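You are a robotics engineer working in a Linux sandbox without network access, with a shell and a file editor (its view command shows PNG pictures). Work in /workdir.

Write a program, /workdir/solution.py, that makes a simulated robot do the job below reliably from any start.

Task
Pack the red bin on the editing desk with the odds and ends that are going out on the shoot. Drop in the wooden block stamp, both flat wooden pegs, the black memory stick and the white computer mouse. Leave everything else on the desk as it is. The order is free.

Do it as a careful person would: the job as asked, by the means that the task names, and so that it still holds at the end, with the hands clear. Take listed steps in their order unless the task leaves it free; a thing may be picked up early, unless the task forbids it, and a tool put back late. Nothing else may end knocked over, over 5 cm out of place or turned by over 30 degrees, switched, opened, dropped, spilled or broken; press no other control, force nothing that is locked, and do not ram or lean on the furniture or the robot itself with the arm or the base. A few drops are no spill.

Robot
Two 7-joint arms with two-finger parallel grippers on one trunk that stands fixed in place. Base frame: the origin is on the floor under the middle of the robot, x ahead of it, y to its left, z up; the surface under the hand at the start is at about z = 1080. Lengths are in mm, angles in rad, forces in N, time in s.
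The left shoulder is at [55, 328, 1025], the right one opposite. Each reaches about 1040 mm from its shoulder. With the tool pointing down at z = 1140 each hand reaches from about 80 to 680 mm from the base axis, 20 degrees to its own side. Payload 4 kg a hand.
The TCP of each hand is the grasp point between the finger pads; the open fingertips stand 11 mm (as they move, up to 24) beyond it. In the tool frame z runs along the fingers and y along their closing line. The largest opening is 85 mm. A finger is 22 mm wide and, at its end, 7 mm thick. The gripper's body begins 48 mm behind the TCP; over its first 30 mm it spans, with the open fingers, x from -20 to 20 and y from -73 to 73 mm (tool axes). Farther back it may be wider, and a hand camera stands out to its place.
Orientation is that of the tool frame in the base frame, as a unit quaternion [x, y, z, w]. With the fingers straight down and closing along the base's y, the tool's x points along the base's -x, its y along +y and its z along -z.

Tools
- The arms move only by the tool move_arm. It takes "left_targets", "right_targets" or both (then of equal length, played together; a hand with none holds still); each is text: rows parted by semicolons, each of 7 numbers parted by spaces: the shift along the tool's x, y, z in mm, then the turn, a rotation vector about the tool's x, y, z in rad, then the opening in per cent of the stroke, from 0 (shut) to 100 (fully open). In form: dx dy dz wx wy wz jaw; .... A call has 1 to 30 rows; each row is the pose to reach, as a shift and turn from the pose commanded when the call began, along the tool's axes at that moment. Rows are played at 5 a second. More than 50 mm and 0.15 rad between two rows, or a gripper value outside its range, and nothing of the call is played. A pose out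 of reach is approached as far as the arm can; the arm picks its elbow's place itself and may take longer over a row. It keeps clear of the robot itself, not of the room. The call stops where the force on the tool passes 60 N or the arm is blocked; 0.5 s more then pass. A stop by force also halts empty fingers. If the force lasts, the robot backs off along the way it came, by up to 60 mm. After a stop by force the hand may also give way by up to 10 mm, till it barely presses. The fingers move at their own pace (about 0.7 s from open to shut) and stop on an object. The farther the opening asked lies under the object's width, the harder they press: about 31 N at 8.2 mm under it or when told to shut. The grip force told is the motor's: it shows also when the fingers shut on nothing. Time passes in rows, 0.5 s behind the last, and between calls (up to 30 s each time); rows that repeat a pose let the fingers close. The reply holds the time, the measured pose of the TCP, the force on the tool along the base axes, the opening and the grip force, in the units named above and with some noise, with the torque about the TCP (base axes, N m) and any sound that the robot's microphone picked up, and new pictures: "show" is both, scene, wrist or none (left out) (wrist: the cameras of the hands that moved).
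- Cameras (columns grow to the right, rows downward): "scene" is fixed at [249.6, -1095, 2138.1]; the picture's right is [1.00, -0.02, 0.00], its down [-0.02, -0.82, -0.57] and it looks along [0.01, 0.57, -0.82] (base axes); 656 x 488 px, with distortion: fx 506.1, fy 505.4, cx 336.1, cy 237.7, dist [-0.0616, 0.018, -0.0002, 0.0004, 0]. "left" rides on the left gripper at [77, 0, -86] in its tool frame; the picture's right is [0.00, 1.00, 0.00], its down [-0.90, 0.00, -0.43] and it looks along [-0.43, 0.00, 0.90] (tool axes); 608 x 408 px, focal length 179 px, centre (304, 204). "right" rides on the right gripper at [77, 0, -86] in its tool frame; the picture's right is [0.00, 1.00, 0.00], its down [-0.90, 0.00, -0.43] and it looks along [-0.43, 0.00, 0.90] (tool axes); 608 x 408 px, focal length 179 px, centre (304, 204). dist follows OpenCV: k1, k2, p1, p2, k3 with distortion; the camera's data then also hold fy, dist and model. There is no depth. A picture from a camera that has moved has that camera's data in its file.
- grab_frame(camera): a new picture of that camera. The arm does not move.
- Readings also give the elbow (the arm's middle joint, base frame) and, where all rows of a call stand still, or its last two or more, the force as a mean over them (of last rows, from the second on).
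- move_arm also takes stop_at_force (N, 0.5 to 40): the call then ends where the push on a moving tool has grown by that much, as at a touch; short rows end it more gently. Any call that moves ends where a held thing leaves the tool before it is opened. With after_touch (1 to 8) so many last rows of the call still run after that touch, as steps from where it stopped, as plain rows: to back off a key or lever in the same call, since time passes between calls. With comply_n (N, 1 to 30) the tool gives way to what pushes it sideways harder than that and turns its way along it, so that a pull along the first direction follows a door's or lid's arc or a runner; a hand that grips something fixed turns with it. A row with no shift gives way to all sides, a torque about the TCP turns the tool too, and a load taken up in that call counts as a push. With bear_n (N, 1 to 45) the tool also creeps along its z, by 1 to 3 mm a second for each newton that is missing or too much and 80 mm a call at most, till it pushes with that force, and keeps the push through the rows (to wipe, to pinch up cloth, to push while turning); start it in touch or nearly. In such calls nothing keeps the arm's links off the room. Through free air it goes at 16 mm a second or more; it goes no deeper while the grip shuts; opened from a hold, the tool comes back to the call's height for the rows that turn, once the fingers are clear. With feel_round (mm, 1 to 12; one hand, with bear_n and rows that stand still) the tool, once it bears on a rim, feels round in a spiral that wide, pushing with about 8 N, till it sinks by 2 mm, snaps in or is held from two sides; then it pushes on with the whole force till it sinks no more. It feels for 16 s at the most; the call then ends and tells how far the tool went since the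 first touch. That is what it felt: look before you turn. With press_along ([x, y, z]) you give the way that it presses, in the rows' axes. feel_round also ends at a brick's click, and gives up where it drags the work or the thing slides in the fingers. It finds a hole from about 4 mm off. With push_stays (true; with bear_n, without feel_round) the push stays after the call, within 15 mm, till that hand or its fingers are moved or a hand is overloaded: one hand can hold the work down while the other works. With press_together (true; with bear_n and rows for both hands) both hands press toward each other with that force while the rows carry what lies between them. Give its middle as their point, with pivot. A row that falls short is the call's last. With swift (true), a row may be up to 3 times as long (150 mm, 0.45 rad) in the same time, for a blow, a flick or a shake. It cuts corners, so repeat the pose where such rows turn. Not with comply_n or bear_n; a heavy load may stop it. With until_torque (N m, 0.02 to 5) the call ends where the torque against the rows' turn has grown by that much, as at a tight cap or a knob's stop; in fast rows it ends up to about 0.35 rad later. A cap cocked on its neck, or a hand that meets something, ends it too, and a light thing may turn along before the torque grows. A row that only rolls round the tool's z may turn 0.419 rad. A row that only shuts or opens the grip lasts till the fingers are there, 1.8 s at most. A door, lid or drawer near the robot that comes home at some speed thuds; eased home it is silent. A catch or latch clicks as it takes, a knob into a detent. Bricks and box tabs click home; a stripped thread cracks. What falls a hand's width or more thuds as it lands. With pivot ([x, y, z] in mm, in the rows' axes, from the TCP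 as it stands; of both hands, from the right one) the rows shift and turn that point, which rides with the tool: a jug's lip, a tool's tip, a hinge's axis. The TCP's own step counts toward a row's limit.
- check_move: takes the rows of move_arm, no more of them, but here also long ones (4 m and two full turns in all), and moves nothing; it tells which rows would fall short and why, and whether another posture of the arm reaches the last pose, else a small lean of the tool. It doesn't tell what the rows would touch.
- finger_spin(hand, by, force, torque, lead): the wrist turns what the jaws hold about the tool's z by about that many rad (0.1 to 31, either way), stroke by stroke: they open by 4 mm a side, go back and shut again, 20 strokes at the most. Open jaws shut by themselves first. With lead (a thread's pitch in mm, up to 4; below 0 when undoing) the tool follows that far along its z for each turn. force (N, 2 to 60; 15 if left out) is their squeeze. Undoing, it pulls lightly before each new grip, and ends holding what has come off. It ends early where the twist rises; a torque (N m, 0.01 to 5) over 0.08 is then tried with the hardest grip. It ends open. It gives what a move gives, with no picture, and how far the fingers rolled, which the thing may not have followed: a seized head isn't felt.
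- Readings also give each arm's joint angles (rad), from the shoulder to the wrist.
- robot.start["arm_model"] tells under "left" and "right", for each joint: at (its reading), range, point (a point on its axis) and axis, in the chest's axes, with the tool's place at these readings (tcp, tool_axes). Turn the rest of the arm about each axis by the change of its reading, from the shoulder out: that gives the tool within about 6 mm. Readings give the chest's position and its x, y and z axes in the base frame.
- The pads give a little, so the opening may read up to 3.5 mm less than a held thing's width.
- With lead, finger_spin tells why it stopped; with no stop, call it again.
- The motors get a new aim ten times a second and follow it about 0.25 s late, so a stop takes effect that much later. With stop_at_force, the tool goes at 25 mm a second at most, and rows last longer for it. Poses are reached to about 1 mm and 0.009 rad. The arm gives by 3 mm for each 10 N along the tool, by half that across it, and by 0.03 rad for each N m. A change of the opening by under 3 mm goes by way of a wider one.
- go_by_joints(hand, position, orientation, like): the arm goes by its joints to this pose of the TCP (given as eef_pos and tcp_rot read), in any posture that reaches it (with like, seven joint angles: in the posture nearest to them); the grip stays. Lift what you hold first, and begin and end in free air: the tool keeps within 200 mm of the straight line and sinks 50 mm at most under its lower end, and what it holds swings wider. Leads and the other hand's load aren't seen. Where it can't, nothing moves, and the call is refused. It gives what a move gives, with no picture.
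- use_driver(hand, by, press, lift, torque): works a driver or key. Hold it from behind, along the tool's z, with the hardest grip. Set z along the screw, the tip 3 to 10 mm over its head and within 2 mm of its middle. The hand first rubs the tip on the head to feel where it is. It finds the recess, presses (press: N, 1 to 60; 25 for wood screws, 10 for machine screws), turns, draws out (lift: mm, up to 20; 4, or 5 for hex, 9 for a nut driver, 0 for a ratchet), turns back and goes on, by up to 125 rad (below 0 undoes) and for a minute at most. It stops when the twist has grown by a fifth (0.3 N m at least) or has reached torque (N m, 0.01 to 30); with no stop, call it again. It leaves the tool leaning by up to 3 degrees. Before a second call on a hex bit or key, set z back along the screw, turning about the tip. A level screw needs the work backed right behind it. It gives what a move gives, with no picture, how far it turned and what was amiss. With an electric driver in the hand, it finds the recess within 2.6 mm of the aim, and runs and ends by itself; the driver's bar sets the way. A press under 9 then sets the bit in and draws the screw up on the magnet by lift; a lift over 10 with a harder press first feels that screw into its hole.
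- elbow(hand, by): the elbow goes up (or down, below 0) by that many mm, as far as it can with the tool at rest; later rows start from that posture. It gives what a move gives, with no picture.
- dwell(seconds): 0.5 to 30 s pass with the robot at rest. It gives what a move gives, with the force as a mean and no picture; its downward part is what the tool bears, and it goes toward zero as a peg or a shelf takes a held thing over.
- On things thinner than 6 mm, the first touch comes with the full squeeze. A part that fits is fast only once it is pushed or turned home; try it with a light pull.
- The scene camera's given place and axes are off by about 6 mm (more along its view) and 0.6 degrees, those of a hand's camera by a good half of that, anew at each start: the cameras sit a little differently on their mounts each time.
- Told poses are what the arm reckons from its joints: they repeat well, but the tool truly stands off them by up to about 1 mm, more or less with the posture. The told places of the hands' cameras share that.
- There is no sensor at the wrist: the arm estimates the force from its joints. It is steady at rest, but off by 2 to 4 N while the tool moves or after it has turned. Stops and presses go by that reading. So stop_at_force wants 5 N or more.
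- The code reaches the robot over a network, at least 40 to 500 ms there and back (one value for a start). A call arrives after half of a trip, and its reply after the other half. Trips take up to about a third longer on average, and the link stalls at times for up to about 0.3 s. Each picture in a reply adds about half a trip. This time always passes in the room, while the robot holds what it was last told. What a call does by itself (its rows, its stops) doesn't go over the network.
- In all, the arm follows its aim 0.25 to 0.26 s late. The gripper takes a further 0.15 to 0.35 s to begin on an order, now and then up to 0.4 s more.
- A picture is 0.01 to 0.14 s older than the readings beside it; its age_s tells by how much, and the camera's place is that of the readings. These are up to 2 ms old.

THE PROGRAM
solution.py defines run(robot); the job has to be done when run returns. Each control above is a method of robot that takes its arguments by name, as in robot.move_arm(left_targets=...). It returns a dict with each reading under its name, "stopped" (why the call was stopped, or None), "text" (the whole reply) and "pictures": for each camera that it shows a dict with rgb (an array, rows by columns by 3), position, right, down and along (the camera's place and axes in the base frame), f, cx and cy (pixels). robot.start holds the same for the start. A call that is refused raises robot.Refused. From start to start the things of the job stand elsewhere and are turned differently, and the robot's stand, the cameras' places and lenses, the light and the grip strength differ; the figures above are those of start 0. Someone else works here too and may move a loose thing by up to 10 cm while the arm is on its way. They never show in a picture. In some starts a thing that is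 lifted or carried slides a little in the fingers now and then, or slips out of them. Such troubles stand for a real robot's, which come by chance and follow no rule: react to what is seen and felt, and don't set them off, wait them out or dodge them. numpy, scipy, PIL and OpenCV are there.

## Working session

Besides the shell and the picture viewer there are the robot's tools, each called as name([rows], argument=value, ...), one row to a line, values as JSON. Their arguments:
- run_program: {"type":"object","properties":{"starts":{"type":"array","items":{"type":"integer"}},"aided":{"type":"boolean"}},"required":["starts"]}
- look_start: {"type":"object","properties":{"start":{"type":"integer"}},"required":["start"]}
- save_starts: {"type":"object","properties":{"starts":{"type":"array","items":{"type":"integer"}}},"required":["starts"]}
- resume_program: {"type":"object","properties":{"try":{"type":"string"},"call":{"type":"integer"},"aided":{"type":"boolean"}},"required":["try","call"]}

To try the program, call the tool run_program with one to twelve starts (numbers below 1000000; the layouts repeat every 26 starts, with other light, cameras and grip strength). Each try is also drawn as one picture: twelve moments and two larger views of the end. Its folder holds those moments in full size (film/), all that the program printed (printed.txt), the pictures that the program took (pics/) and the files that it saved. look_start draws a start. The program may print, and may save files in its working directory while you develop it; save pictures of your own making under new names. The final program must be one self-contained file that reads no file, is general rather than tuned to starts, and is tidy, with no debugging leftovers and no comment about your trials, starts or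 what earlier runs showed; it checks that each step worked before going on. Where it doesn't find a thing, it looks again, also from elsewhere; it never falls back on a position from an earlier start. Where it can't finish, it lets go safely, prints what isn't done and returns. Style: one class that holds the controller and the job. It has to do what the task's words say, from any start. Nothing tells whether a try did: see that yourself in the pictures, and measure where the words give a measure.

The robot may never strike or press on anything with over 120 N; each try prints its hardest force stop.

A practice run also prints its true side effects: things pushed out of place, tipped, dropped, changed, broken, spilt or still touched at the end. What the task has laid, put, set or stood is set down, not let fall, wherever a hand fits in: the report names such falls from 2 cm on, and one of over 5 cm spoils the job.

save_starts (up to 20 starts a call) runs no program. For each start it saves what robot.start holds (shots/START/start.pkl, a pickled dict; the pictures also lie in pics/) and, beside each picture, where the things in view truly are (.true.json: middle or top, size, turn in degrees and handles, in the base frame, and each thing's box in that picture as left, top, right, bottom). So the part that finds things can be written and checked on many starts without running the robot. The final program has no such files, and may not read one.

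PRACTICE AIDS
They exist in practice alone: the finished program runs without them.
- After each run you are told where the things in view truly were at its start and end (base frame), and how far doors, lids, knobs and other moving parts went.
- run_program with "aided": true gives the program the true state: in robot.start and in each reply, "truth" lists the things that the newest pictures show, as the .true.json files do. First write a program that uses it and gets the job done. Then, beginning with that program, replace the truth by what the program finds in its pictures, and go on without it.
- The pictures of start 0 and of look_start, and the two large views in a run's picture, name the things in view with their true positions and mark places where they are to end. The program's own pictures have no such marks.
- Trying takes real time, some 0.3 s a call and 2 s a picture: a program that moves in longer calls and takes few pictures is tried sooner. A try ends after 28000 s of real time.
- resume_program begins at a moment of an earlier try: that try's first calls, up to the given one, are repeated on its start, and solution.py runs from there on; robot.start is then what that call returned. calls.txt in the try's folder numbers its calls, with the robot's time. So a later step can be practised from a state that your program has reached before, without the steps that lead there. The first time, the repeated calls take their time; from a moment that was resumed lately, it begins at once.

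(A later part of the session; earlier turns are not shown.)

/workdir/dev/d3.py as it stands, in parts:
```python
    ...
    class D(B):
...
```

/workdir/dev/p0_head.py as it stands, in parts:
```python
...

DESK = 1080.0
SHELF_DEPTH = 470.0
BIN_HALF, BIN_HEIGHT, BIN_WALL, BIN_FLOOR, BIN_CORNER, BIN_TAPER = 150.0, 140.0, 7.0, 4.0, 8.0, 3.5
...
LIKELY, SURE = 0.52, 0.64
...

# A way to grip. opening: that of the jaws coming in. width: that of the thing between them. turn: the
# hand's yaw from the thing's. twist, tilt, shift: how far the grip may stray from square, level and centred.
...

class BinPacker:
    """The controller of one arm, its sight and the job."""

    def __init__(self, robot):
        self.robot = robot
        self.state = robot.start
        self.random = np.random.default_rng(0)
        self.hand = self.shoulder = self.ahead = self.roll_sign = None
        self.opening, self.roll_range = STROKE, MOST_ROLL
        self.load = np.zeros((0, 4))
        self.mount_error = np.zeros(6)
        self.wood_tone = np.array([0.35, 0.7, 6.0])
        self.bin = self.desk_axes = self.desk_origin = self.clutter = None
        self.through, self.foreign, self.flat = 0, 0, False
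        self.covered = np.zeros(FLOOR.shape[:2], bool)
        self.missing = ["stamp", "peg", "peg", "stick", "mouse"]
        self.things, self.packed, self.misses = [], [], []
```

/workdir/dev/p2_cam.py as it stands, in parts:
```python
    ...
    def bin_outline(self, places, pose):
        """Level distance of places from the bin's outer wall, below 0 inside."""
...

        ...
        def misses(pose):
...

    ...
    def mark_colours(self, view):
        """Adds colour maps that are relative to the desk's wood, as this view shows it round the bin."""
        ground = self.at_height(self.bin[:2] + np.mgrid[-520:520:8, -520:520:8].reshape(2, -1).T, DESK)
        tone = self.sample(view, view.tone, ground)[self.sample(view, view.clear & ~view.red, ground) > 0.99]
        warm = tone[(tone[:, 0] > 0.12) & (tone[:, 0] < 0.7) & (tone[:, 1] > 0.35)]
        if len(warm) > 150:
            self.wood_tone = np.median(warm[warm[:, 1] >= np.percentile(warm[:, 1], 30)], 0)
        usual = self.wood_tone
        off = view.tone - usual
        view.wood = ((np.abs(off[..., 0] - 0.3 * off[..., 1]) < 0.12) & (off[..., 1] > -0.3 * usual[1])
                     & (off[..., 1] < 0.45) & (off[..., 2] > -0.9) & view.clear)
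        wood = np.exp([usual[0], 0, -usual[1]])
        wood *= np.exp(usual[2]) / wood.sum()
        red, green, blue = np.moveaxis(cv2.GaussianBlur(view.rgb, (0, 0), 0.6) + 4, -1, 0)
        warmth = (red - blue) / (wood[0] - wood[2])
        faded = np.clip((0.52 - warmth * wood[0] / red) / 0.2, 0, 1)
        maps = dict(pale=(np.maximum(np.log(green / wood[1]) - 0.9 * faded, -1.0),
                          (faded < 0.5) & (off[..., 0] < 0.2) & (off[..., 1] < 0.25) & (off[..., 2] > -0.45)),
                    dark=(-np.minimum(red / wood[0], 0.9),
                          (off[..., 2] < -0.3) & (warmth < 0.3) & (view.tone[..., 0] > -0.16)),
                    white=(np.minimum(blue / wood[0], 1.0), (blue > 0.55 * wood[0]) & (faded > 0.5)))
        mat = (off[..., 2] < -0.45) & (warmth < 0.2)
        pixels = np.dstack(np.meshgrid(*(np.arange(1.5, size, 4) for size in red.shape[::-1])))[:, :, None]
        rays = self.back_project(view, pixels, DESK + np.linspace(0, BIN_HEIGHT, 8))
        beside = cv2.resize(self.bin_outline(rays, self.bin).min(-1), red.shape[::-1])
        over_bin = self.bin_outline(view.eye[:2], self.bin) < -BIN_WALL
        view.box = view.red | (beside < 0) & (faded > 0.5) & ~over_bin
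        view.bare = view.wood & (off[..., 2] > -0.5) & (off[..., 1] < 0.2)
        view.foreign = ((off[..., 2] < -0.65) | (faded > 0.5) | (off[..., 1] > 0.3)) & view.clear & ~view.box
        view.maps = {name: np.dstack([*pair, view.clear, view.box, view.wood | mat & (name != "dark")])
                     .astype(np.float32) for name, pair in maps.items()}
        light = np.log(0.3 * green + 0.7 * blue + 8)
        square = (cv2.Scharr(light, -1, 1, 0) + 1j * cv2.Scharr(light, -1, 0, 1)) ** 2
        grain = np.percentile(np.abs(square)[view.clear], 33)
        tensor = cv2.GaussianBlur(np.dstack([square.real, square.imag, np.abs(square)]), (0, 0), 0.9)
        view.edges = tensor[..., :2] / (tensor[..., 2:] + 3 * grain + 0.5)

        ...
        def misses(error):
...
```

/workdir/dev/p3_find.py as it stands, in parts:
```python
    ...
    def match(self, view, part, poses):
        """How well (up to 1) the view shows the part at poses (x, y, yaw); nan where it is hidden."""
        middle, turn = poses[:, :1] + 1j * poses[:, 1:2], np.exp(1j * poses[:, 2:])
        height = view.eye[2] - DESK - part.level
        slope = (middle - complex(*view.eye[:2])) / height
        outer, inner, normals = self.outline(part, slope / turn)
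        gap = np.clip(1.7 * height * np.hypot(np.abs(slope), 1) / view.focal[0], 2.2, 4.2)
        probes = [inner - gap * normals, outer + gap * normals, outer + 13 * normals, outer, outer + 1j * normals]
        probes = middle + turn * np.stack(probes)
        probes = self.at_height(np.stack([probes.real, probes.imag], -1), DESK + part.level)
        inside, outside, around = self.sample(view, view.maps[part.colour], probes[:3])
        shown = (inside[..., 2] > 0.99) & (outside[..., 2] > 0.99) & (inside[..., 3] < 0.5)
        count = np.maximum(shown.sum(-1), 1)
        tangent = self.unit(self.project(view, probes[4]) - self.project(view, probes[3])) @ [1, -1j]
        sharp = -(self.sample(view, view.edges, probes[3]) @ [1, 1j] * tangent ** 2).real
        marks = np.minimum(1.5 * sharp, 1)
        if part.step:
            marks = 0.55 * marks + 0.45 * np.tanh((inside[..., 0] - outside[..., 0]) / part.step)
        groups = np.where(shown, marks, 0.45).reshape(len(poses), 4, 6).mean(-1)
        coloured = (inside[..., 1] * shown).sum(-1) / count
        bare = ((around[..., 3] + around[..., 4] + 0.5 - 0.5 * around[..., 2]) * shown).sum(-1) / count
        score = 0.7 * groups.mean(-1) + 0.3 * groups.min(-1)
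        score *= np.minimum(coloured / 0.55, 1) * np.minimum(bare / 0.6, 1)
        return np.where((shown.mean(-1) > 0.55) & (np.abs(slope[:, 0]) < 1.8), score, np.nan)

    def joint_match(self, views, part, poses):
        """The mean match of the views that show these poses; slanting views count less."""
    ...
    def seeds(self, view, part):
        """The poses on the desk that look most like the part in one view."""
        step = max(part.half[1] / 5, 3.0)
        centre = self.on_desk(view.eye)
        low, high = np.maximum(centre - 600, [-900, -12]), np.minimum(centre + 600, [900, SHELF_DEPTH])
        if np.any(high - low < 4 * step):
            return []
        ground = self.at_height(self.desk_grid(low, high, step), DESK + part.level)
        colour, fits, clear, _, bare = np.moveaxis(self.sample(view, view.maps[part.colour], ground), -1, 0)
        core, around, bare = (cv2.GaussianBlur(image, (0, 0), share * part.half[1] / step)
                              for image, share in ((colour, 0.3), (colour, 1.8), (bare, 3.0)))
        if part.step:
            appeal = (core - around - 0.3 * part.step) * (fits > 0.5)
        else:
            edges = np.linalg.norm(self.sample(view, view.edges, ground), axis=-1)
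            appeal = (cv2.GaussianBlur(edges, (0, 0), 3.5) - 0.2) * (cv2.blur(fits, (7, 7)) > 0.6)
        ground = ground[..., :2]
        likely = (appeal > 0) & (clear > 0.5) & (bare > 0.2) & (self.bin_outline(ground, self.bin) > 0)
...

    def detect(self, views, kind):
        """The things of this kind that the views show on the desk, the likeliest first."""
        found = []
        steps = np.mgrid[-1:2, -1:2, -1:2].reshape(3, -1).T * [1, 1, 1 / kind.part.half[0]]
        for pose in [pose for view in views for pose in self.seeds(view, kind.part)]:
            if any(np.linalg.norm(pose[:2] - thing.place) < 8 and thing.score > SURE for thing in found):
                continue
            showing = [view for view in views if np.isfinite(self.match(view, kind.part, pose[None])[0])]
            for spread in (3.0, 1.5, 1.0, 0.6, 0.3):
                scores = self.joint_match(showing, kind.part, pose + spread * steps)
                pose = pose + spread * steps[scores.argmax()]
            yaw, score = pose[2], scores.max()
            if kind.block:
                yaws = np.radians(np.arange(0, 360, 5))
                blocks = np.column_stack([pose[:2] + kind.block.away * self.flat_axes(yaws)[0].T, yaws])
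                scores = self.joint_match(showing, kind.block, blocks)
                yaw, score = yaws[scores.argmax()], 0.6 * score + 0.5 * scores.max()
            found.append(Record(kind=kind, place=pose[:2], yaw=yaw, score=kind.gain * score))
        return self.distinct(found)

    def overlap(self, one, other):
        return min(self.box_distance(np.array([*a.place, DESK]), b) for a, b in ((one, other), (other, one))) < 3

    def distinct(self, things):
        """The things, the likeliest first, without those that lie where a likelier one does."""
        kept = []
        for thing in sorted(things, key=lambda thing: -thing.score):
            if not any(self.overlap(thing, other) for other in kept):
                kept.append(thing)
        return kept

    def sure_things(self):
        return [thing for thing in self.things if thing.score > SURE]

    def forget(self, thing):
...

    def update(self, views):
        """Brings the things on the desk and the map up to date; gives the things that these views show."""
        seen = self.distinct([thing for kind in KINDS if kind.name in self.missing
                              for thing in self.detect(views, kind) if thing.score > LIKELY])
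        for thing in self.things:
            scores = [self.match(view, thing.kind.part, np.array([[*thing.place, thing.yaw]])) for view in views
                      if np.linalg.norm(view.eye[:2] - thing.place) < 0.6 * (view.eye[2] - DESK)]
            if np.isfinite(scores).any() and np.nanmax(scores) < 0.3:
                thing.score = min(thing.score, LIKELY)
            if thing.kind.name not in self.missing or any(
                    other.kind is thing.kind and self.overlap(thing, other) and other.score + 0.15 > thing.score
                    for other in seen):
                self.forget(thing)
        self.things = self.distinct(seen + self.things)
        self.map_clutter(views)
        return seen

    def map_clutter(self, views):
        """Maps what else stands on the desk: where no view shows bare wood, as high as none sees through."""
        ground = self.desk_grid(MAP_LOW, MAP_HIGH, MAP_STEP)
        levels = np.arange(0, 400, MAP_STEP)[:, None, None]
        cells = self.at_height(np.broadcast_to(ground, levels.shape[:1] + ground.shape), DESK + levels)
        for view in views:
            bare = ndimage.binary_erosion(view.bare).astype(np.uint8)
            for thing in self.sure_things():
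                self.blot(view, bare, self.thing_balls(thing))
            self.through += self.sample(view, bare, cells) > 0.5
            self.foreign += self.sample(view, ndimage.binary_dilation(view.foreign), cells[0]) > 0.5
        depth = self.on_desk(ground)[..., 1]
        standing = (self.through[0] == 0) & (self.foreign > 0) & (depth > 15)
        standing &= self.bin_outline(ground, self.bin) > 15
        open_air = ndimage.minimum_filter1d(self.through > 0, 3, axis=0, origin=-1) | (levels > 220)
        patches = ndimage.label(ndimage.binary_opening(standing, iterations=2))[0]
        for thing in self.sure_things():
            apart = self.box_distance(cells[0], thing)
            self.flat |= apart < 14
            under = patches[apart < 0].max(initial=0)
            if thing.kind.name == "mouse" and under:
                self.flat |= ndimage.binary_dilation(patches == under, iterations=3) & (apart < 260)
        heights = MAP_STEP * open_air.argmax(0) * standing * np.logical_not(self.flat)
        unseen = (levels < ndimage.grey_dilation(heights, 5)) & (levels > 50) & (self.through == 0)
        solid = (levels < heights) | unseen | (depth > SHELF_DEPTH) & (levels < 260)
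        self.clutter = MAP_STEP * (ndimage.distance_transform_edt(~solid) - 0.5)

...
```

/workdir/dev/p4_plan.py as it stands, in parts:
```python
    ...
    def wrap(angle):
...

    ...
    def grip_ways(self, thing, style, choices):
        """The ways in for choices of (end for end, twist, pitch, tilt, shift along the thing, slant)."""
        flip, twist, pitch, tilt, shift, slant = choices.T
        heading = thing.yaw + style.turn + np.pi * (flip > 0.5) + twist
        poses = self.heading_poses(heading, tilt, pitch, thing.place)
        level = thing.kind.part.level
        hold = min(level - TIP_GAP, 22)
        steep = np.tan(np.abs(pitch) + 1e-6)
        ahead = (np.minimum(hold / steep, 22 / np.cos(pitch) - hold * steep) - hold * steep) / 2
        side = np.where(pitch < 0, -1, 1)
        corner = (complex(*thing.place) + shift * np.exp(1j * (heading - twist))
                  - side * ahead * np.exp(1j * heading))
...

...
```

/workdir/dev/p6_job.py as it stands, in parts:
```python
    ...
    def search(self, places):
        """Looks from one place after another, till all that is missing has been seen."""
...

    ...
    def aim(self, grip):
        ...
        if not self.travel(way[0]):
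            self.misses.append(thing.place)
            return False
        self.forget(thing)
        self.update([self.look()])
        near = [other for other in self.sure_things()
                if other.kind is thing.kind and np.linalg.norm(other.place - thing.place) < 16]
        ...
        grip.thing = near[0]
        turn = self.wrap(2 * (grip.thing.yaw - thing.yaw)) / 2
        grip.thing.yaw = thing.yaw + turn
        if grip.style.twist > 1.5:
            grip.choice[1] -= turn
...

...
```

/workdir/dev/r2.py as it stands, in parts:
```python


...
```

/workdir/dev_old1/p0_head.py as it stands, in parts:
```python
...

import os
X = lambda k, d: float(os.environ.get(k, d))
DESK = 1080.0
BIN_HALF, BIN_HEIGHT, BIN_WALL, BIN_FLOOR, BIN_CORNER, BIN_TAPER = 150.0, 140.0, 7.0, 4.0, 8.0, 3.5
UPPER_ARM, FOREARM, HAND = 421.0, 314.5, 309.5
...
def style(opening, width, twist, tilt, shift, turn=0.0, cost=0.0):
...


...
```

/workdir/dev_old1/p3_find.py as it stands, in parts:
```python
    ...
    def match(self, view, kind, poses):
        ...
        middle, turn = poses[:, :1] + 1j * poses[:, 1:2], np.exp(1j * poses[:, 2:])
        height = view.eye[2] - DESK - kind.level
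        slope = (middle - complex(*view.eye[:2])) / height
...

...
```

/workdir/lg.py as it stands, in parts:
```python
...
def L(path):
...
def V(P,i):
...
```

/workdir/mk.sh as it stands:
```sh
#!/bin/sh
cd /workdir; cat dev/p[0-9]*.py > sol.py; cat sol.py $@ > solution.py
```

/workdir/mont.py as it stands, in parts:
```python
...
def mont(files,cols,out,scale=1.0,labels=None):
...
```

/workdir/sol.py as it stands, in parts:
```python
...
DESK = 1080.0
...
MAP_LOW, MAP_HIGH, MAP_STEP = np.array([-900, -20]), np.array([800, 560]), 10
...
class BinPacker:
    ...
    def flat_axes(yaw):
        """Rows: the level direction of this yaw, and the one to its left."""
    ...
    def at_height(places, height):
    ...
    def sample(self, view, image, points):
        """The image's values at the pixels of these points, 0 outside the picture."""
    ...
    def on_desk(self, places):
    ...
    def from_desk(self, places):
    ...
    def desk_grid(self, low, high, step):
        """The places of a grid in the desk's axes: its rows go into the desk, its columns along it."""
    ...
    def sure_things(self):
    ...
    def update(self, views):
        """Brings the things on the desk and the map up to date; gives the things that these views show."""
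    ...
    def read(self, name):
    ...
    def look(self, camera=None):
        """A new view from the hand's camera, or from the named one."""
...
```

View /workdir/v/a.png

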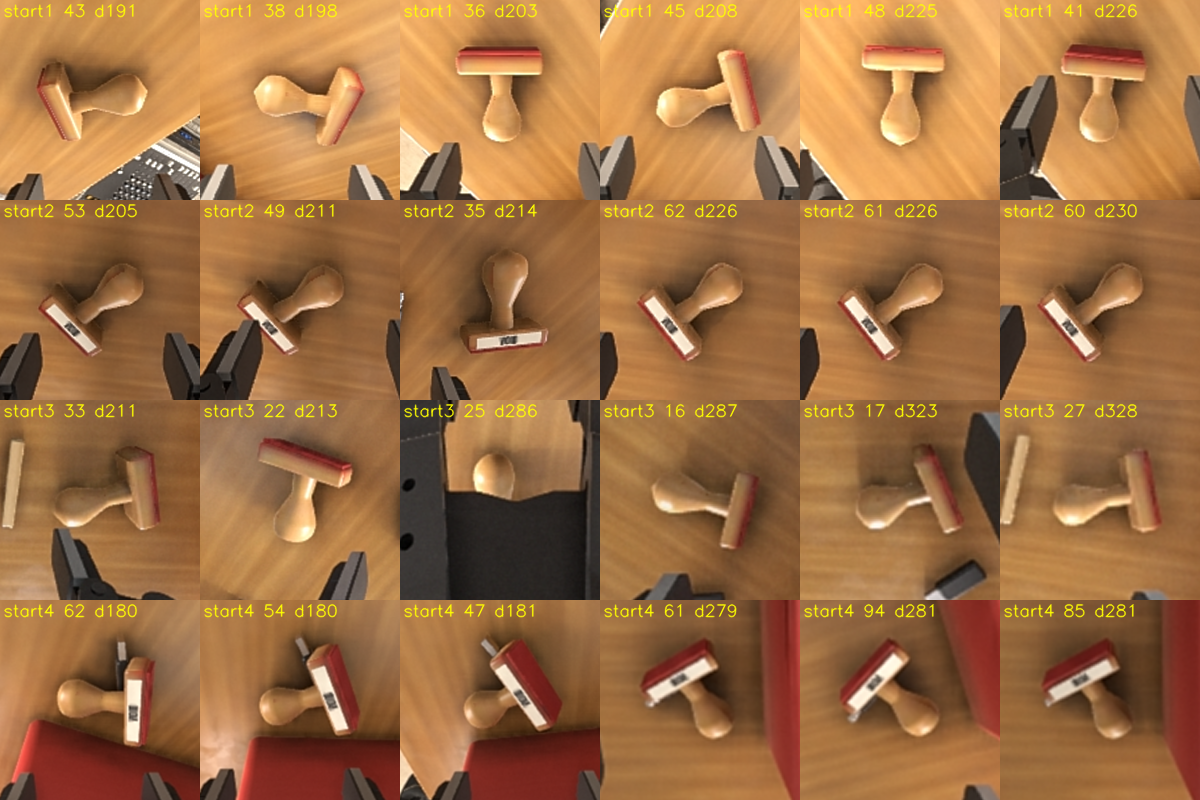

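```bash
cd /workdir && grep -v '^pic\| bin ' runs/012_start3/trace.txt | sed -n '72,132p' | sed 's/miss \[[^]]*\]//' | cut -c1-200; cat t_hull.py
```

```text
262 travel [  62.96  661.28 1380.      0.41   -0.      2.01] gap 21 True  elbow off 33 [-0.637, -0.094, 0.752, 0.867, 0.136, 1.929, -0.531]
262 seen peg2@[197. 734.]/39 0.87 peg2@[238. 672.]/152 0.72 peg2@[225. 440.]/140 0.52 | mouse4@[673. 181.]/151 0.95 peg2@[551. 139.]/91 0.69 mouse4@[-17. 924.]/112 0.54 peg2@[171. 515.]/133 0.52 stamp
295 travel [ 194.14  598.19 1360.      0.33   -0.17    0.65] gap -20 True  elbow off 19 [-0.845, -0.126, 0.19, 0.981, 0.049, 1.915, 0.414]
295 seen peg2@[197. 735.]/38 0.94 peg2@[239. 674.]/158 0.75 | mouse4@[673. 181.]/151 0.95 peg2@[551. 139.]/91 0.69 mouse4@[-17. 924.]/112 0.54 peg2@[225. 440.]/140 0.52 peg2@[171. 515.]/133 0.52 stamp
311 travel [ 297.04  660.52 1360.      0.3    -0.22    1.12] gap -4 True  elbow off 11 [-0.672, 0.138, 0.401, 0.719, -0.099, 1.927, -0.106]
311 seen peg2@[196. 733.]/40 0.96 peg2@[237. 672.]/162 0.77 stamp0@[259. 701.]/130 0.63 | mouse4@[673. 181.]/151 0.95 peg2@[551. 139.]/91 0.69 mouse4@[-17. 924.]/112 0.54 peg2@[225. 440.]/140 0.52 peg
311 grip peg2@[196. 733.]/40 0.96 o40 [ 0.31  0.09  0.01 -0.    1.13  0.54] gap 20 cost 0.1
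318 travel [ 196.46  733.79 1193.91    0.01   -0.01    0.79] gap 9 True  elbow off 29 [-0.969, 0.29, 0.45, 1.063, -0.14, 1.808, 0.572]
318 seen peg2@[196. 734.]/39 0.96 peg2@[266. 657.]/69 0.63 peg2@[224. 669.]/179 0.55 | mouse4@[673. 181.]/151 0.95 peg2@[551. 139.]/91 0.69 mouse4@[-17. 924.]/112 0.54 peg2@[225. 440.]/140 0.52 stamp0
318 aim peg2@[196. 733.]/40 0.96 True gap 22
327 touch -3.2 opening 39.6
330 close peg2@[196. 734.]/39 0.96 True 9.9
349 travel [ 375.28  470.15 1320.      0.14   -0.32   -0.05] gap 5 True  elbow off 1 [-0.6, -0.063, -0.157, 1.079, -0.016, 1.773, 0.476]
349 setting peg2@[469. 583.]/9 0.00 gap [5.89]
364 travel [ 454.41  597.85 1203.87   -0.23   -0.24    0.15] gap 5 True  elbow off 20 [-0.653, 0.4, 0.295, 0.913, -0.459, 1.861, 0.651]
371 touch 3.6 opening 9.9
392 travel [ 374.88  470.66 1300.      0.14   -0.32    0.42] gap 4 True  elbow off 1 [-0.543, -0.087, -0.099, 1.175, -0.014, 1.709, 0.014]
394 covered 1028 of 1864
394 grip peg2@[551. 139.]/91 0.69 o56 [0.96 0.8  0.83 0.1  3.22 0.5 ] gap -2 cost 43.7
404 travel [ 510.23  163.94 1197.18   -0.49   -0.68   -0.75] gap 12 True  elbow off 2 [0.042, -0.108, -0.063, 1.801, -0.564, 0.764, 0.913]
404 seen peg2@[550. 140.]/88 0.95 mouse4@[675. 181.]/151 0.89 | peg2@[266. 657.]/69 0.63 peg2@[224. 669.]/179 0.55 mouse4@[-17. 924.]/112 0.54 peg2@[225. 440.]/140 0.52 stamp0@[259. 701.]/130 0.52 peg
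404 aim peg2@[551. 139.]/91 0.69 False gap -9
404 grip peg2@[550. 140.]/88 0.95 o56 [ 0.72  0.8   0.77  0.1  -3.5   0.57] gap -5 cost 55.5
410 travel [ 509.59  172.5  1197.8    -0.48   -0.61   -0.8 ] gap 16 True  elbow off 1 [-0.108, -0.072, -0.164, 1.723, -0.565, 0.897, 0.963]
410 seen peg2@[549. 140.]/90 0.94 mouse4@[674. 181.]/151 0.90 | peg2@[266. 657.]/69 0.63 peg2@[224. 669.]/179 0.55 mouse4@[-17. 924.]/112 0.54 peg2@[225. 440.]/140 0.52 stamp0@[259. 701.]/130 0.52 peg
410 aim peg2@[550. 140.]/88 0.95 True gap -4
419 touch -4.9 opening 56.3
422 close peg2@[549. 140.]/90 0.94 True 9.9
434 travel [ 374.98  470.2  1320.      0.14   -0.32   -0.03] gap 12 True  elbow off 2 [-0.562, -0.063, -0.122, 1.073, -0.012, 1.782, 0.459]
434 setting peg2@[516. 496.]/111 0.00 gap [10.1]
446 travel [ 503.68  519.7  1203.17   -0.72   -0.41   -1.2 ] gap 3 True  elbow off 22 [-0.719, 0.485, 0.272, 1.044, -0.915, 1.929, 1.984]
454 touch -0.4 opening 9.9
472 travel [ 374.78  470.2  1300.      0.14   -0.32    0.42] gap 4 True  elbow off 1 [-0.602, -0.089, -0.148, 1.169, -0.024, 1.712, 0.023]
474 covered 1080 of 2956
474 grip mouse4@[674. 181.]/151 0.90 o85 [ 0.26 -0.09 -0.9  -0.08  3.09  0.68] gap -36 cost 187.9
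491 travel [ 611.86  214.78 1193.4    -0.45   -0.78    2.53] gap 5 True  elbow off 42 [-0.757, 0.138, -0.843, 1.667, -0.49, 0.602, -2.276]
491 seen  | mouse4@[-17. 924.]/112 0.54 stamp0@[259. 701.]/130 0.52
542 travel [ 674.05  181.11 1400.     -0.2    -0.81    0.22] gap -25 True  elbow off 33 [0.077, 0.401, -0.429, 0.524, 0.293, 1.408, -0.546]
542 seen mouse4@[674. 180.]/151 0.81 | mouse4@[-17. 924.]/112 0.54 stamp0@[259. 701.]/130 0.52
582 travel [ 662.89  280.49 1400.     -0.06   -0.79   -0.12] gap -34 True  elbow off 38 [-0.127, 0.372, -0.515, 0.546, 0.325, 1.473, -0.063]
582 seen mouse4@[674. 183.]/147 0.82 | mouse4@[-17. 924.]/112 0.54 stamp0@[259. 701.]/130 0.52
622 travel [ 576.09  201.2  1400.     -0.16   -0.63    0.22] gap -27 True  elbow off 50 [-0.052, 0.351, -0.77, 0.489, 0.461, 1.726, -0.593]
622 seen mouse4@[674. 180.]/150 0.96 | mouse4@[-17. 924.]/112 0.54 stamp0@[259. 701.]/130 0.52
660 travel [ 624.68   94.15 1380.     -0.29   -0.69   -0.46] gap -35 True  elbow off 43 [0.18, 0.398, -0.56, 0.559, 0.365, 1.478, -0.047]
660 seen mouse4@[674. 180.]/151 0.96 | mouse4@[-17. 924.]/112 0.54 stamp0@[259. 701.]/130 0.52
696 travel [ 668.48  131.12 1400.     -0.26   -0.81   -0.47] gap -37 True  elbow off 43 [0.103, 0.424, -0.574, 0.529, 0.393, 1.389, 0.042]
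696 seen mouse4@[675. 182.]/150 0.97 | mouse4@[-17. 924.]/112 0.54 stamp0@[259. 701.]/130 0.52
739 travel [ 692.81  233.45 1400.     -0.13   -0.84   -0.58] gap -37 True  elbow off 42 [-0.063, 0.412, -0.55, 0.546, 0.367, 1.372, 0.321]
739 seen  | mouse4@[675. 182.]/150 0.97 mouse4@[-17. 924.]/112 0.54 stamp0@[259. 701.]/130 0.52
739 aim mouse4@[674. 181.]/151 0.90 False gap -36
739 grip mouse4@[675. 182.]/150 0.97 o85 [ 0.22 -0.05 -0.9  -0.05  4.    0.71] gap -37 cost 186.7
798 travel [ 609.79  217.58 1192.14   -0.45   -0.78    2.57] gap -23 True  elbow off 105 [-2.115, -0.253, -1.765, 1.669, -1.094, 0.958, -1.85]
798 seen  | mouse4@[-17. 924.]/112 0.54 stamp0@[259. 701.]/130 0.52
798 travel [ 674.8   181.6  1400.     -0.19   -0.81   -0.06] gap -27 False  elbow off 105 [-2.115, -0.253, -1.765, 1.669, -1.094, 0.958, -1.85]
798 seen  | mouse4@[-17. 924.]/112 0.54 stamp0@[259. 701.]/130 0.52
855 travel [ 693.37  237.24 1400.     -0.12   -0.84    0.2 ] gap -23 True  elbow off 54 [-0.108, 0.449, -0.749, 0.513, 0.532, 1.414, -0.49]
855 seen mouse4@[674. 181.]/151 0.96 | mouse4@[-17. 924.]/112 0.54 stamp0@[259. 701.]/130 0.52
894 travel [ 659.23  280.38 1380.     -0.06   -0.73    0.03] gap -33 True  elbow off 61 [-0.216, 0.433, -0.834, 0.539, 0.557, 1.546, -0.283]
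894 seen mouse4@[674. 182.]/151 0.96 | mouse4@[-17. 924.]/112 0.54 stamp0@[259. 701.]/130 0.52
930 travel [ 576.04  197.32 1400.     -0.16   -0.63   -0.18] gap -29 True  elbow off 88 [-2.501, -0.408, -1.803, 0.497, -0.895, 1.822, 0.201]
930 seen mouse4@[674. 182.]/151 0.96 | mouse4@[-17. 924.]/112 0.54 stamp0@[259. 701.]/130 0.52
from data import *
from mont import mont
import time
ims=[]
def show(P,T,occ):
    h=(occ*(np.arange(len(occ))[:,None,None]*10+5)).max(0)
    im=cv2.applyColorMap((h*.85).astype(np.uint8),cv2.COLORMAP_TURBO);im[h==0]=255
    z=3.5;im=cv2.resize(im,None,fx=z,fy=z,interpolation=0)
    f=lambda p:tuple(((P.on_desk(np.array(p))-MAP_LOW+5)/10*z).astype(int))
    R,o,a=frame(T)
    for c,r in(((-675,271),38),((-997,28),32),((-950,230),50),((-248,361),45)): cv2.circle(im,f(np.array(c)@R+o),int(r*z/10),(0,0,0),1)
    for t in job(P,T): cv2.circle(im,f(t['centre']),3,(255,0,255),-1)
    cv2.polylines(im,[np.array([f(P.bin[:2]+np.array(c)*150@P.flat_axes(P.bin[2])) for c in((1,1),(1,-1),(-1,-1),(-1,1))])],True,(0,0,255),1)
    return im[::-1].copy()
if __name__=='__main__':
  for p in SETS:
    P,W,S,T=cal(p);t=time.time();P.map_clutter(W[:9]);print(time.time()-t)
    th,fo,hi,bare=P.dbg
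    ims+=[show(P,T,(th==0)&(fo>=2)),show(P,T,(th==0)&(fo>=2)&(hi>=1))]
  mont(ims,2,'v/a.png')
```

```bash
cd /workdir && cat > t_map.py <<'E'
from lg import *
import sys
def show(P,lab):
    occ=P.clutter<0
    h=(occ*(np.arange(len(occ))[:,None,None]*10+5)).max(0)
    im=cv2.applyColorMap((h*.85).clip(0,255).astype(np.uint8),cv2.COLORMAP_TURBO);im[h==0]=255
    im[(h==0)&(P.through[0]==0)]=215
    z=3.5;im=cv2.resize(im,None,fx=z,fy=z,interpolation=0)
    f=lambda p:tuple(((P.on_desk(np.array(p))-MAP_LOW+5)/10*z).astype(int))
    for t in P.sure_things(): cv2.circle(im,f(t.place),3,(255,0,255),-1)
    cv2.polylines(im,[np.array([f(P.bin[:2]+np.array(c)*150@P.flat_axes(P.bin[2])) for c in((1,1),(1,-1),(-1,-1),(-1,1))])],True,(0,0,255),1)
    im=im[::-1].copy();cv2.putText(im,lab,(3,16),0,.5,(255,255,255));return im
def replay(path,upto):
    P=L(path);I=[i for i,l in enumerate(P.D['log']) if l['camera']!='scene']
    P.update([V(P,i) for i in I[:9]]);yield P,9
    used=[int(o[4:]) for k,o in enumerate(P.D['out'][:-1]) if o.startswith('pic') and ' seen' in P.D['out'][k+1]]
    for i in used:
        if 9<i<=upto: P.update([V(P,i)]);yield P,i
if __name__=='__main__':
    ims=[]
    for p in sys.argv[2:]:
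        for P,i in replay(p,int(sys.argv[1])):
            if i==9: ims.append(show(P,f'{p} {i}'))
        ims.append(show(P,f'{p} {i}'))
    mont(ims,2,'v/a.png')
E
OMP_NUM_THREADS=1 python3 t_map.py 36 012_start3 012_start1 012_start2 012_start4 011_start13
```

```text
(no output)
```

View /workdir/v/a.png

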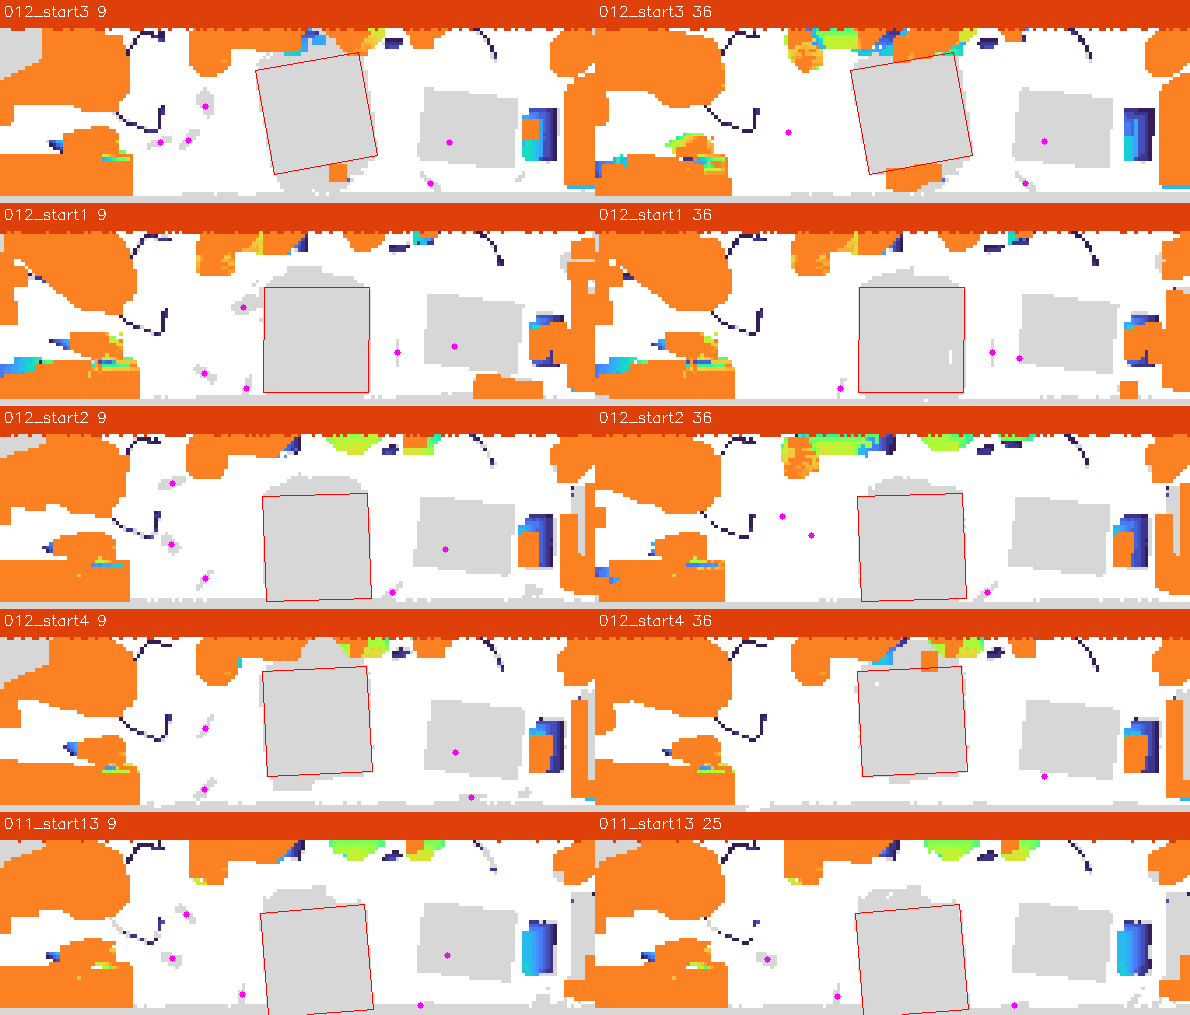

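```bash
cd /workdir && cat > /tmp/a.py <<'E'
import sys; sys.path.insert(0,'/workdir')
from lg import *
ims=[];lab=[]
for p,I in [('012_start1',[2,3,4]),('012_start3',[0,2,3])]:
    P=L(p)
    for i in I:
        v=V(P,i);g=P.at_height(P.desk_grid((-200,-30),(800,300),2.5),DESK)
        im=P.sample(v,v.rgb,g)[::-1,:,::-1].astype(np.uint8).copy();m=im.copy()
        m[P.sample(v,v.foreign,g)[::-1]>.5]=(255,0,255);m[P.sample(v,v.bare,g)[::-1]>.5]=(0,160,0)
        ims.append(np.vstack([im,m]));lab.append(f'{p} {i}')
        if p[-1]=='1': print(i,[P.sample(v,v.rgb,P.at_height(P.from_desk([(u,d)]),DESK))[0].round() for u,d in((540,40),(520,25),(570,55),(330,40),(-800,80),(-850,100))])
mont(ims,3,'v/a.png',labels=lab)
E
python3 /tmp/a.py
```

```text
2 [array([255., 212., 130.], dtype=float32), array([254., 196., 118.], dtype=float32), array([254., 209., 133.], dtype=float32), array([255., 192., 105.], dtype=float32), array([0., 0., 0.], dtype=float32), array([0., 0., 0.], dtype=float32)]
3 [array([255., 225., 172.], dtype=float32), array([254., 234., 191.], dtype=float32), array([255., 201., 142.], dtype=float32), array([247., 176., 100.], dtype=float32), array([0., 0., 0.], dtype=float32), array([0., 0., 0.], dtype=float32)]
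4 [array([254., 197., 135.], dtype=float32), array([80., 71., 64.], dtype=float32), array([252., 197., 137.], dtype=float32), array([240., 171.,  96.], dtype=float32), array([0., 0., 0.], dtype=float32), array([0., 0., 0.], dtype=float32)]
```

View /workdir/v/a.png

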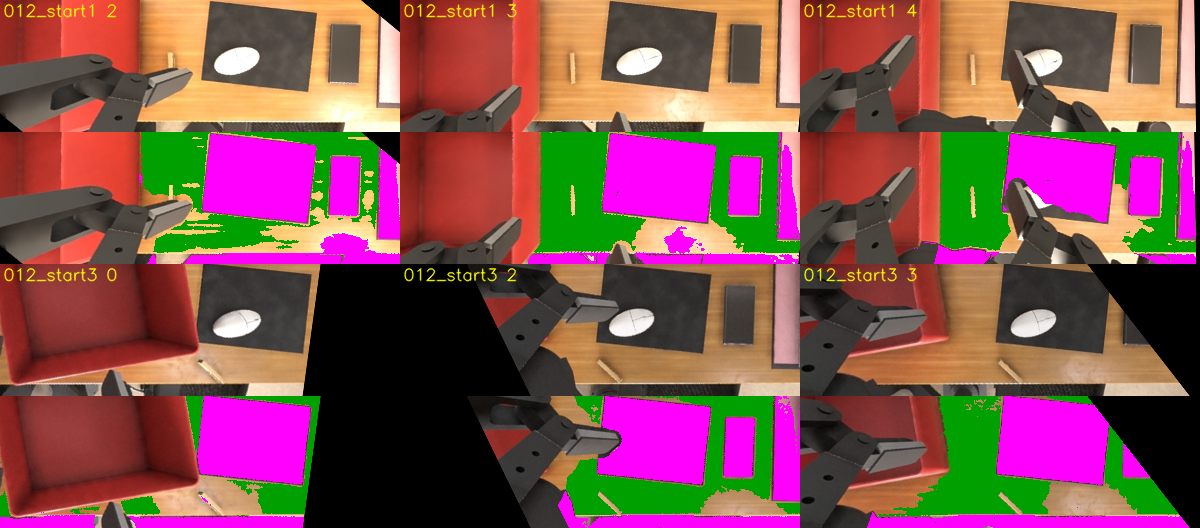

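```bash
cd /workdir && python3 - <<'E'
def sub(f,a,b,n=1):
    s=open(f).read();assert s.count(a)==n,(f,a,s.count(a));open(f,'w').write(s.replace(a,b))
h='dev/p0_head.py';s=open(h).read()
a=s.index('# A way to grip.');b=s.index('class BinPacker')
s=s[:a]+'''# A way to grip. opening: that of the jaws coming in. width: that of the thing between them. twist, tilt,
# shift: how far the grip may stray from square, level and centred. turn: the hand's yaw from the thing's.
# aside: the grip's place on the thing's y axis.
Style = namedtuple("Style", "opening width twist tilt shift cost turn aside", defaults=(0.0, 0.0, 0.0))

# What is matched in pictures. half, level: its half axes and height. edge: how much its edges count beside
# its colour. colour, step: the map that shows it and its contrast there. aside: its place on the y axis.
Part = namedtuple("Part", "round half level edge colour step aside", defaults=(1.0, "pale", 1.0, 0.0))

# A way that a thing may lie. size: the box round it. level: the height of the grip. gain: evens out
# the kinds' scores. tip: how far from level it may be set down.
Kind = namedtuple("Kind", "name size level gain tip parts styles")
ACROSS = np.pi / 2
KINDS = [
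    Kind("stamp", (64, 34, 78), 61, 1.37, 0.06,
         [Part(True, (15.5, 15.5, 16), 61), Part(False, (31, 16, 7), 10)],
         [Style(62, 31, 1.6, 0.2, 0)]),
    Kind("stamp", (64, 80, 32), 16, X('G',1.3), 0.1,
         [Part(False, (31, X('B',2.5), 16), 16, 0.0, "rubber", X('S',.25), -37), Part(True, (X('A',15), X('L',21), 15), 16, aside=X('D',18))],
         [Style(58, 31, 0.5, 0.12, 0, 0, ACROSS, 21), Style(85, 62, 0.2, 0.06, 0, 2, ACROSS, -29)]),
    Kind("peg", (74, 10, 13), 7, 1.0, 0.25,
         [Part(False, (37, 4.6, 4), 7, 0.55, "pale", 0.15)],
         [Style(40, 10, 0.4, 0.14, 18), Style(56, 10, 0.8, 0.1, 8, 0.5), Style(85, 74, 0.05, 0.04, 0, 8, ACROSS)]),
    Kind("stick", (68, 18, 9), 4, 1.05, 0.25,
         [Part(False, (19.5, 8.5, 4), 4, 0.55, "dark", 0.3)],
         [Style(46, 18, 0.4, 0.08, 6), Style(62, 18, 0.75, 0.06, 3, 0.5), Style(85, 55, 0.15, 0.03, 0, 5, ACROSS)]),
    Kind("mouse", (112, 62, 29), 12, 1.0, 0.12,
         [Part(True, (56, 31, 15), 12, 0.55, "white", 0.25)],
         [Style(85, 60, 0.25, 0.08, 4)]),
]


'''+s[b:]
s=s.replace("DESK = 1080.0\n","import os\nX = lambda k, d: float(os.environ.get(k, d))\nDESK = 1080.0\n")
s=s.replace("SHELF_DEPTH = 470.0","SHELF_DEPTH, LOW_STRIP = 470.0, 130.0")
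s=s.replace("self.through, self.foreign, self.flat = 0, 0, False","self.through, self.shown, self.foreign, self.flat = 0, 0, 0, False")
open(h,'w').write(s)
c='dev/p2_cam.py'
sub(c,"""        view.wood = ((np.abs(off[..., 0] - 0.3 * off[..., 1]) < 0.12) & (off[..., 1] > -0.3 * usual[1])
                     & (off[..., 1] < 0.45) & (off[..., 2] > -0.9) & view.clear)
""","""        redness = off[..., 0] - 0.3 * off[..., 1]
        view.wood = ((np.abs(redness) < 0.12) & (off[..., 1] > -0.3 * usual[1]) & (off[..., 1] < 0.45)
                     & (off[..., 2] > -0.9) & view.clear)
""")
sub(c,"""(blue > 0.55 * wood[0]) & (faded > 0.5)))""","""(blue > 0.55 * wood[0]) & (faded > 0.5)),
                    rubber=(np.clip(redness, 0, 0.6), redness > X('F',0.2)))""")
sub(c,"""        view.box = view.red | (beside < 0) & (faded > 0.5) & ~over_bin
""","""        box = view.red & (beside < 6) | (beside < 0) & (faded > 0.5) & ~over_bin
        view.desk = view.clear & (beside > 8)
""")
sub(c,"& view.clear & ~view.box\n","& view.desk\n")
sub(c,"view.clear, view.box, view.wood","view.clear, box, view.wood")
sub(c,"view.foreign = ((off[..., 2] < -0.65) | (faded > 0.5) | (off[..., 1] > 0.3)) & view.desk","view.foreign = (off[..., 2] < -0.65) | (faded > 0.5) | (off[..., 1] > 0.3)")
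p='dev/p3_find.py'
sub(p,"""        marks = np.minimum(1.5 * sharp, 1)
        if part.step:
            marks = 0.55 * marks + 0.45 * np.tanh((inside[..., 0] - outside[..., 0]) / part.step)
""","""        contrast = np.tanh((inside[..., 0] - outside[..., 0]) / part.step)
        marks = part.edge * np.minimum(1.5 * sharp, 1) + (1 - part.edge) * contrast
""")
sub(p,"        if part.step:\n","        if part.edge < 1:\n")
sub(p,"share * part.half[1] / step)","share * max(part.half[1], 4) / step)")
s=open(p).read();a=s.index('    def detect');b=s.index('    def overlap')
s=s[:a]+'''    def detect(self, views, kind):
        """The things of this kind that the views show on the desk, the likeliest first."""
        found, fitted = [], []
        first = kind.parts[0]
        steps = np.mgrid[-1:2, -1:2, -1:2].reshape(3, -1).T * [1, 1, 1 / first.half[0]]
        for pose in [pose for view in views for pose in self.seeds(view, first)]:
            if any(np.linalg.norm(pose[:2] - place) < 8 for place in fitted):
                continue
            showing = [view for view in views if np.isfinite(self.match(view, first, pose[None])[0])]
            for spread in (3.0, 1.5, 1.0, 0.6, 0.3):
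                scores = self.joint_match(showing, first, pose + spread * steps)
                pose = pose + spread * steps[scores.argmax()]
            yaws, scores = pose[2:], scores.max(keepdims=True)
            if len(kind.parts) > 1:
                second = kind.parts[1]
                turns = np.arange(0, 180, 5) if first.round else np.add.outer([0, 180], np.arange(-6, 7, 2))
                yaws = pose[2] + np.radians(turns.ravel())
                places = pose[:2] + (second.aside - first.aside) * self.flat_axes(yaws)[1].T
                scores = scores ** 0.5 * self.joint_match(showing, second, np.column_stack([places, yaws])) ** 0.5
            yaw, score = yaws[scores.argmax()], kind.gain * scores.max()
            found.append(Record(kind=kind, place=pose[:2] - first.aside * self.flat_axes(yaw)[1], yaw=yaw, score=score))
            if score > SURE:
                fitted.append(pose[:2])
        return self.distinct(found)

    def gone(self, thing, views):
        """Whether the views that have a good sight of the thing's place show that it isn't there."""
        part = thing.kind.parts[0]
        pose = np.array([[*(thing.place + part.aside * self.flat_axes(thing.yaw)[1]), thing.yaw]])
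        sights = [view for view in views if np.hypot(*(view.eye[:2] - thing.place)) < 190]
        scores = np.array([self.match(view, part, pose) for view in sights])
        return np.isfinite(scores).any() and np.nanmax(scores) < 0.3

'''+s[b:]
a=s.index("            scores = [self.match(view, thing.kind.part");b=s.index("        self.things = self.distinct(seen")
s=s[:a]+'''            if self.gone(thing, views):
                thing.score = min(thing.score, LIKELY)
            if any(other.kind.name == thing.kind.name and self.overlap(thing, other)
                   and other.score + 0.15 > min(thing.score, 0.9) for other in seen):
                self.forget(thing)
'''+s[b:]
open(p,'w').write(s)
sub(p,"""            self.foreign += self.sample(view, ndimage.binary_dilation(view.foreign), cells[0]) > 0.5
""","""            self.shown += self.sample(view, view.desk, cells[0])
            self.foreign += self.sample(view, ndimage.binary_dilation(view.foreign) & view.desk, cells[0])
""")
sub(p,"(self.foreign > 0) & (depth > 15)","(self.foreign > 0.55 * self.shown + 0.1) & (depth > 15)")
sub(p,""" | (levels > 220)
""","""
        open_air |= levels > np.where(depth < LOW_STRIP, 20, 220)
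""")
p='dev/p4_plan.py'
sub(p,"level = thing.kind.part.level","level = thing.kind.level")
sub(p,"""        corner = (complex(*thing.place) + shift""","""        corner = (complex(*thing.place) + 1j * style.aside * np.exp(1j * thing.yaw) + shift""")
p='dev/p6_job.py'
sub(p,"kind.part.level","kind.level")
sub(p,"""        self.forget(thing)
        self.update([self.look()])
        near""","""        self.update([self.look()])
        near""")
sub(p,"""            self.misses.append(thing.place)
            self.search([thing.place""","""            self.forget(thing)
            self.misses.append(thing.place)
            self.search([thing.place""")
sub(p,"""        turn = self.wrap(2 * (grip.thing.yaw - thing.yaw)) / 2
        grip.thing.yaw = thing.yaw + turn
""","""        if np.cos(grip.thing.yaw - thing.yaw) < 0:
            grip.choice[0] = 1 - grip.choice[0]
        turn = self.wrap(2 * (grip.thing.yaw - thing.yaw)) / 2
""")
E
cat > t_ev.py <<'E'
# single-view detector statistics against logged truth:  t_ev.py kind-indices run-prefixes
from lg import *
import sys,glob,os,multiprocessing as mp
NM={'archive stamp':0,'wooden peg':2,'memory stick':3,'computer mouse':4}
def truths(P,v):
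    o=[]
    for t in v.truth:
        c=np.array(t['centre'])
        if t['name'] in NM and not(t['name']=='memory stick' and P.on_desk(c)[1]>415 and P.on_desk(c)[0]>0) and c[2]<1125:
            k=NM[t['name']];yaw=np.radians(t['yaw'])
            if k==0 and c[2]<1110: k=1;d=np.array(t['handles'][0])-c;yaw=np.arctan2(d[1],d[0])-np.pi/2
            o.append((k,c,yaw,t))
    return o
def one(a):
    path,ks=a;P=L(path);rows=[];fp=[]
    for i,l in enumerate(P.D['log'][:int(os.environ.get('N',66))]):
        if l['camera']=='scene' or len(l['load']): continue
        v=V(P,i);T=truths(P,v)
        for ki in ks:
            k=KINDS[ki];F=P.detect([v],k);used=set();pt=k.parts[0]
            for n,c,yaw,t in T:
                if n!=ki or P.bin_outline(c[:2],P.bin)<0: continue
                near=[f for f in F if np.linalg.norm(f.place-c[:2])<14];used|={id(f) for f in near}
                sl=np.linalg.norm(v.eye[:2]-c[:2])/(v.eye[2]-DESK-k.level)
                if np.isfinite(P.match(v,pt,np.array([[*(c[:2]+pt.aside*P.flat_axes(yaw)[1]),yaw]]))[0]) and sl<0.9:
                    f=near[0] if near else None;e=(f.place-c[:2])@P.flat_axes(yaw).T if f else [0,0]
                    rows.append((ki,path,i,round(sl,2),round(v.eye[2]-DESK),f.score if f else 0,*e,np.degrees(P.wrap(2*(f.yaw-yaw))/2) if f else 0))
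            for f in F:
                if id(f) not in used and f.score>.5 and not(ki==2 and any('peg' in t['name'] and np.linalg.norm(f.place-t['centre'][:2])<18 for t in v.truth)):
                    on=[n for n,c,_,_ in T if np.linalg.norm(f.place-c[:2])<75]
                    fp.append((ki,round(float(f.score),2),path[1:3]+path[9:],i,f'on{on[0]}' if on else P.on_desk(f.place).round().astype(int).tolist()))
    return rows,fp
if __name__=='__main__':
    ks=[int(k) for k in sys.argv[1].split(',')];paths=sorted(os.path.basename(os.path.dirname(p)) for g in sys.argv[2:] for p in glob.glob(f'runs/{g}*/log.pkl'))
    R=mp.Pool(2).map(one,[(p,ks) for p in paths],1);rows=[r for a,b in R for r in a];fp=[r for a,b in R for r in b]
    for n in ks:
        r=[x for x in rows if x[0]==n]
        if r:
            s=np.array([x[5:] for x in r]);close=np.array([x[4]<250 for x in r]);ok=s[:,0]>0
            print(n,len(r),'pct 5/20/50',np.percentile(s[:,0],[5,20,50]),'close',np.sort(s[close,0])[:6],'err90',np.percentile(np.abs(s[ok,1:]),90,axis=0),'close max',np.abs(s[ok&close,1:]).max(0))
            print('  worst',[(x[1][1:3]+x[1][9:],x[2],x[3].item(),x[4],round(float(x[5]),2)) for x in sorted(r,key=lambda x:x[5])[:5]])
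        f=sorted([x for x in fp if x[0]==n],key=lambda x:-x[1])
        for on in(True,False):
            g=[x[1:] for x in f if isinstance(x[4],str)==on]
            if g: print('  false',len(g),g[:5])
E
./mk.sh dev/d3.py dev/r2.py; export OMP_NUM_THREADS=1; time python3 t_ev.py 0,1 011 012 010_start2; python3 t_map.py 36 012_start3 012_start1 012_start4
```

```text
0 52 pct 5/20/50 [0.19 0.59 0.74] close [0.57 0.72 0.73 0.76 0.78 0.8 ] err90 [ 2.18  2.31 15.36] close max [ 2.43  2.36 11.22]
  worst [('1111', 0, 0.74, 373, 0.0), ('121', 0, 0.86, 370, 0.0), ('121', 5, 0.72, 341, 0.0), ('1111', 10, 0.78, 333, 0.35), ('123', 13, 0.55, 302, 0.44)]
  false 50 [(0.94, '121', 44, 'on1'), (0.92, '121', 48, 'on1'), (0.86, '121', 42, 'on1'), (0.85, '121', 37, 'on1'), (0.79, '124', 57, 'on1')]
  false 1 [(0.52, '1139', 17, [-187, 36])]
1 87 pct 5/20/50 [0.   0.   0.45] close [0. 0. 0. 0. 0. 0.] err90 [3.63 5.11 4.59] close max [1.62 2.66 3.28]
  worst [('121', 29, 0.56, 310, 0.0), ('121', 30, 0.82, 308, 0.0), ('121', 38, 0.7, 178, 0.0), ('121', 40, 0.33, 311, 0.0), ('121', 43, 0.85, 162, 0.0)]
  false 1 [(0.5, '124', 49, 'on1')]
  false 1 [(0.51, '123', 21, [-209, 204])]
real	0m36.100s
user	1m3.208s
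sys	0m0.586s
```

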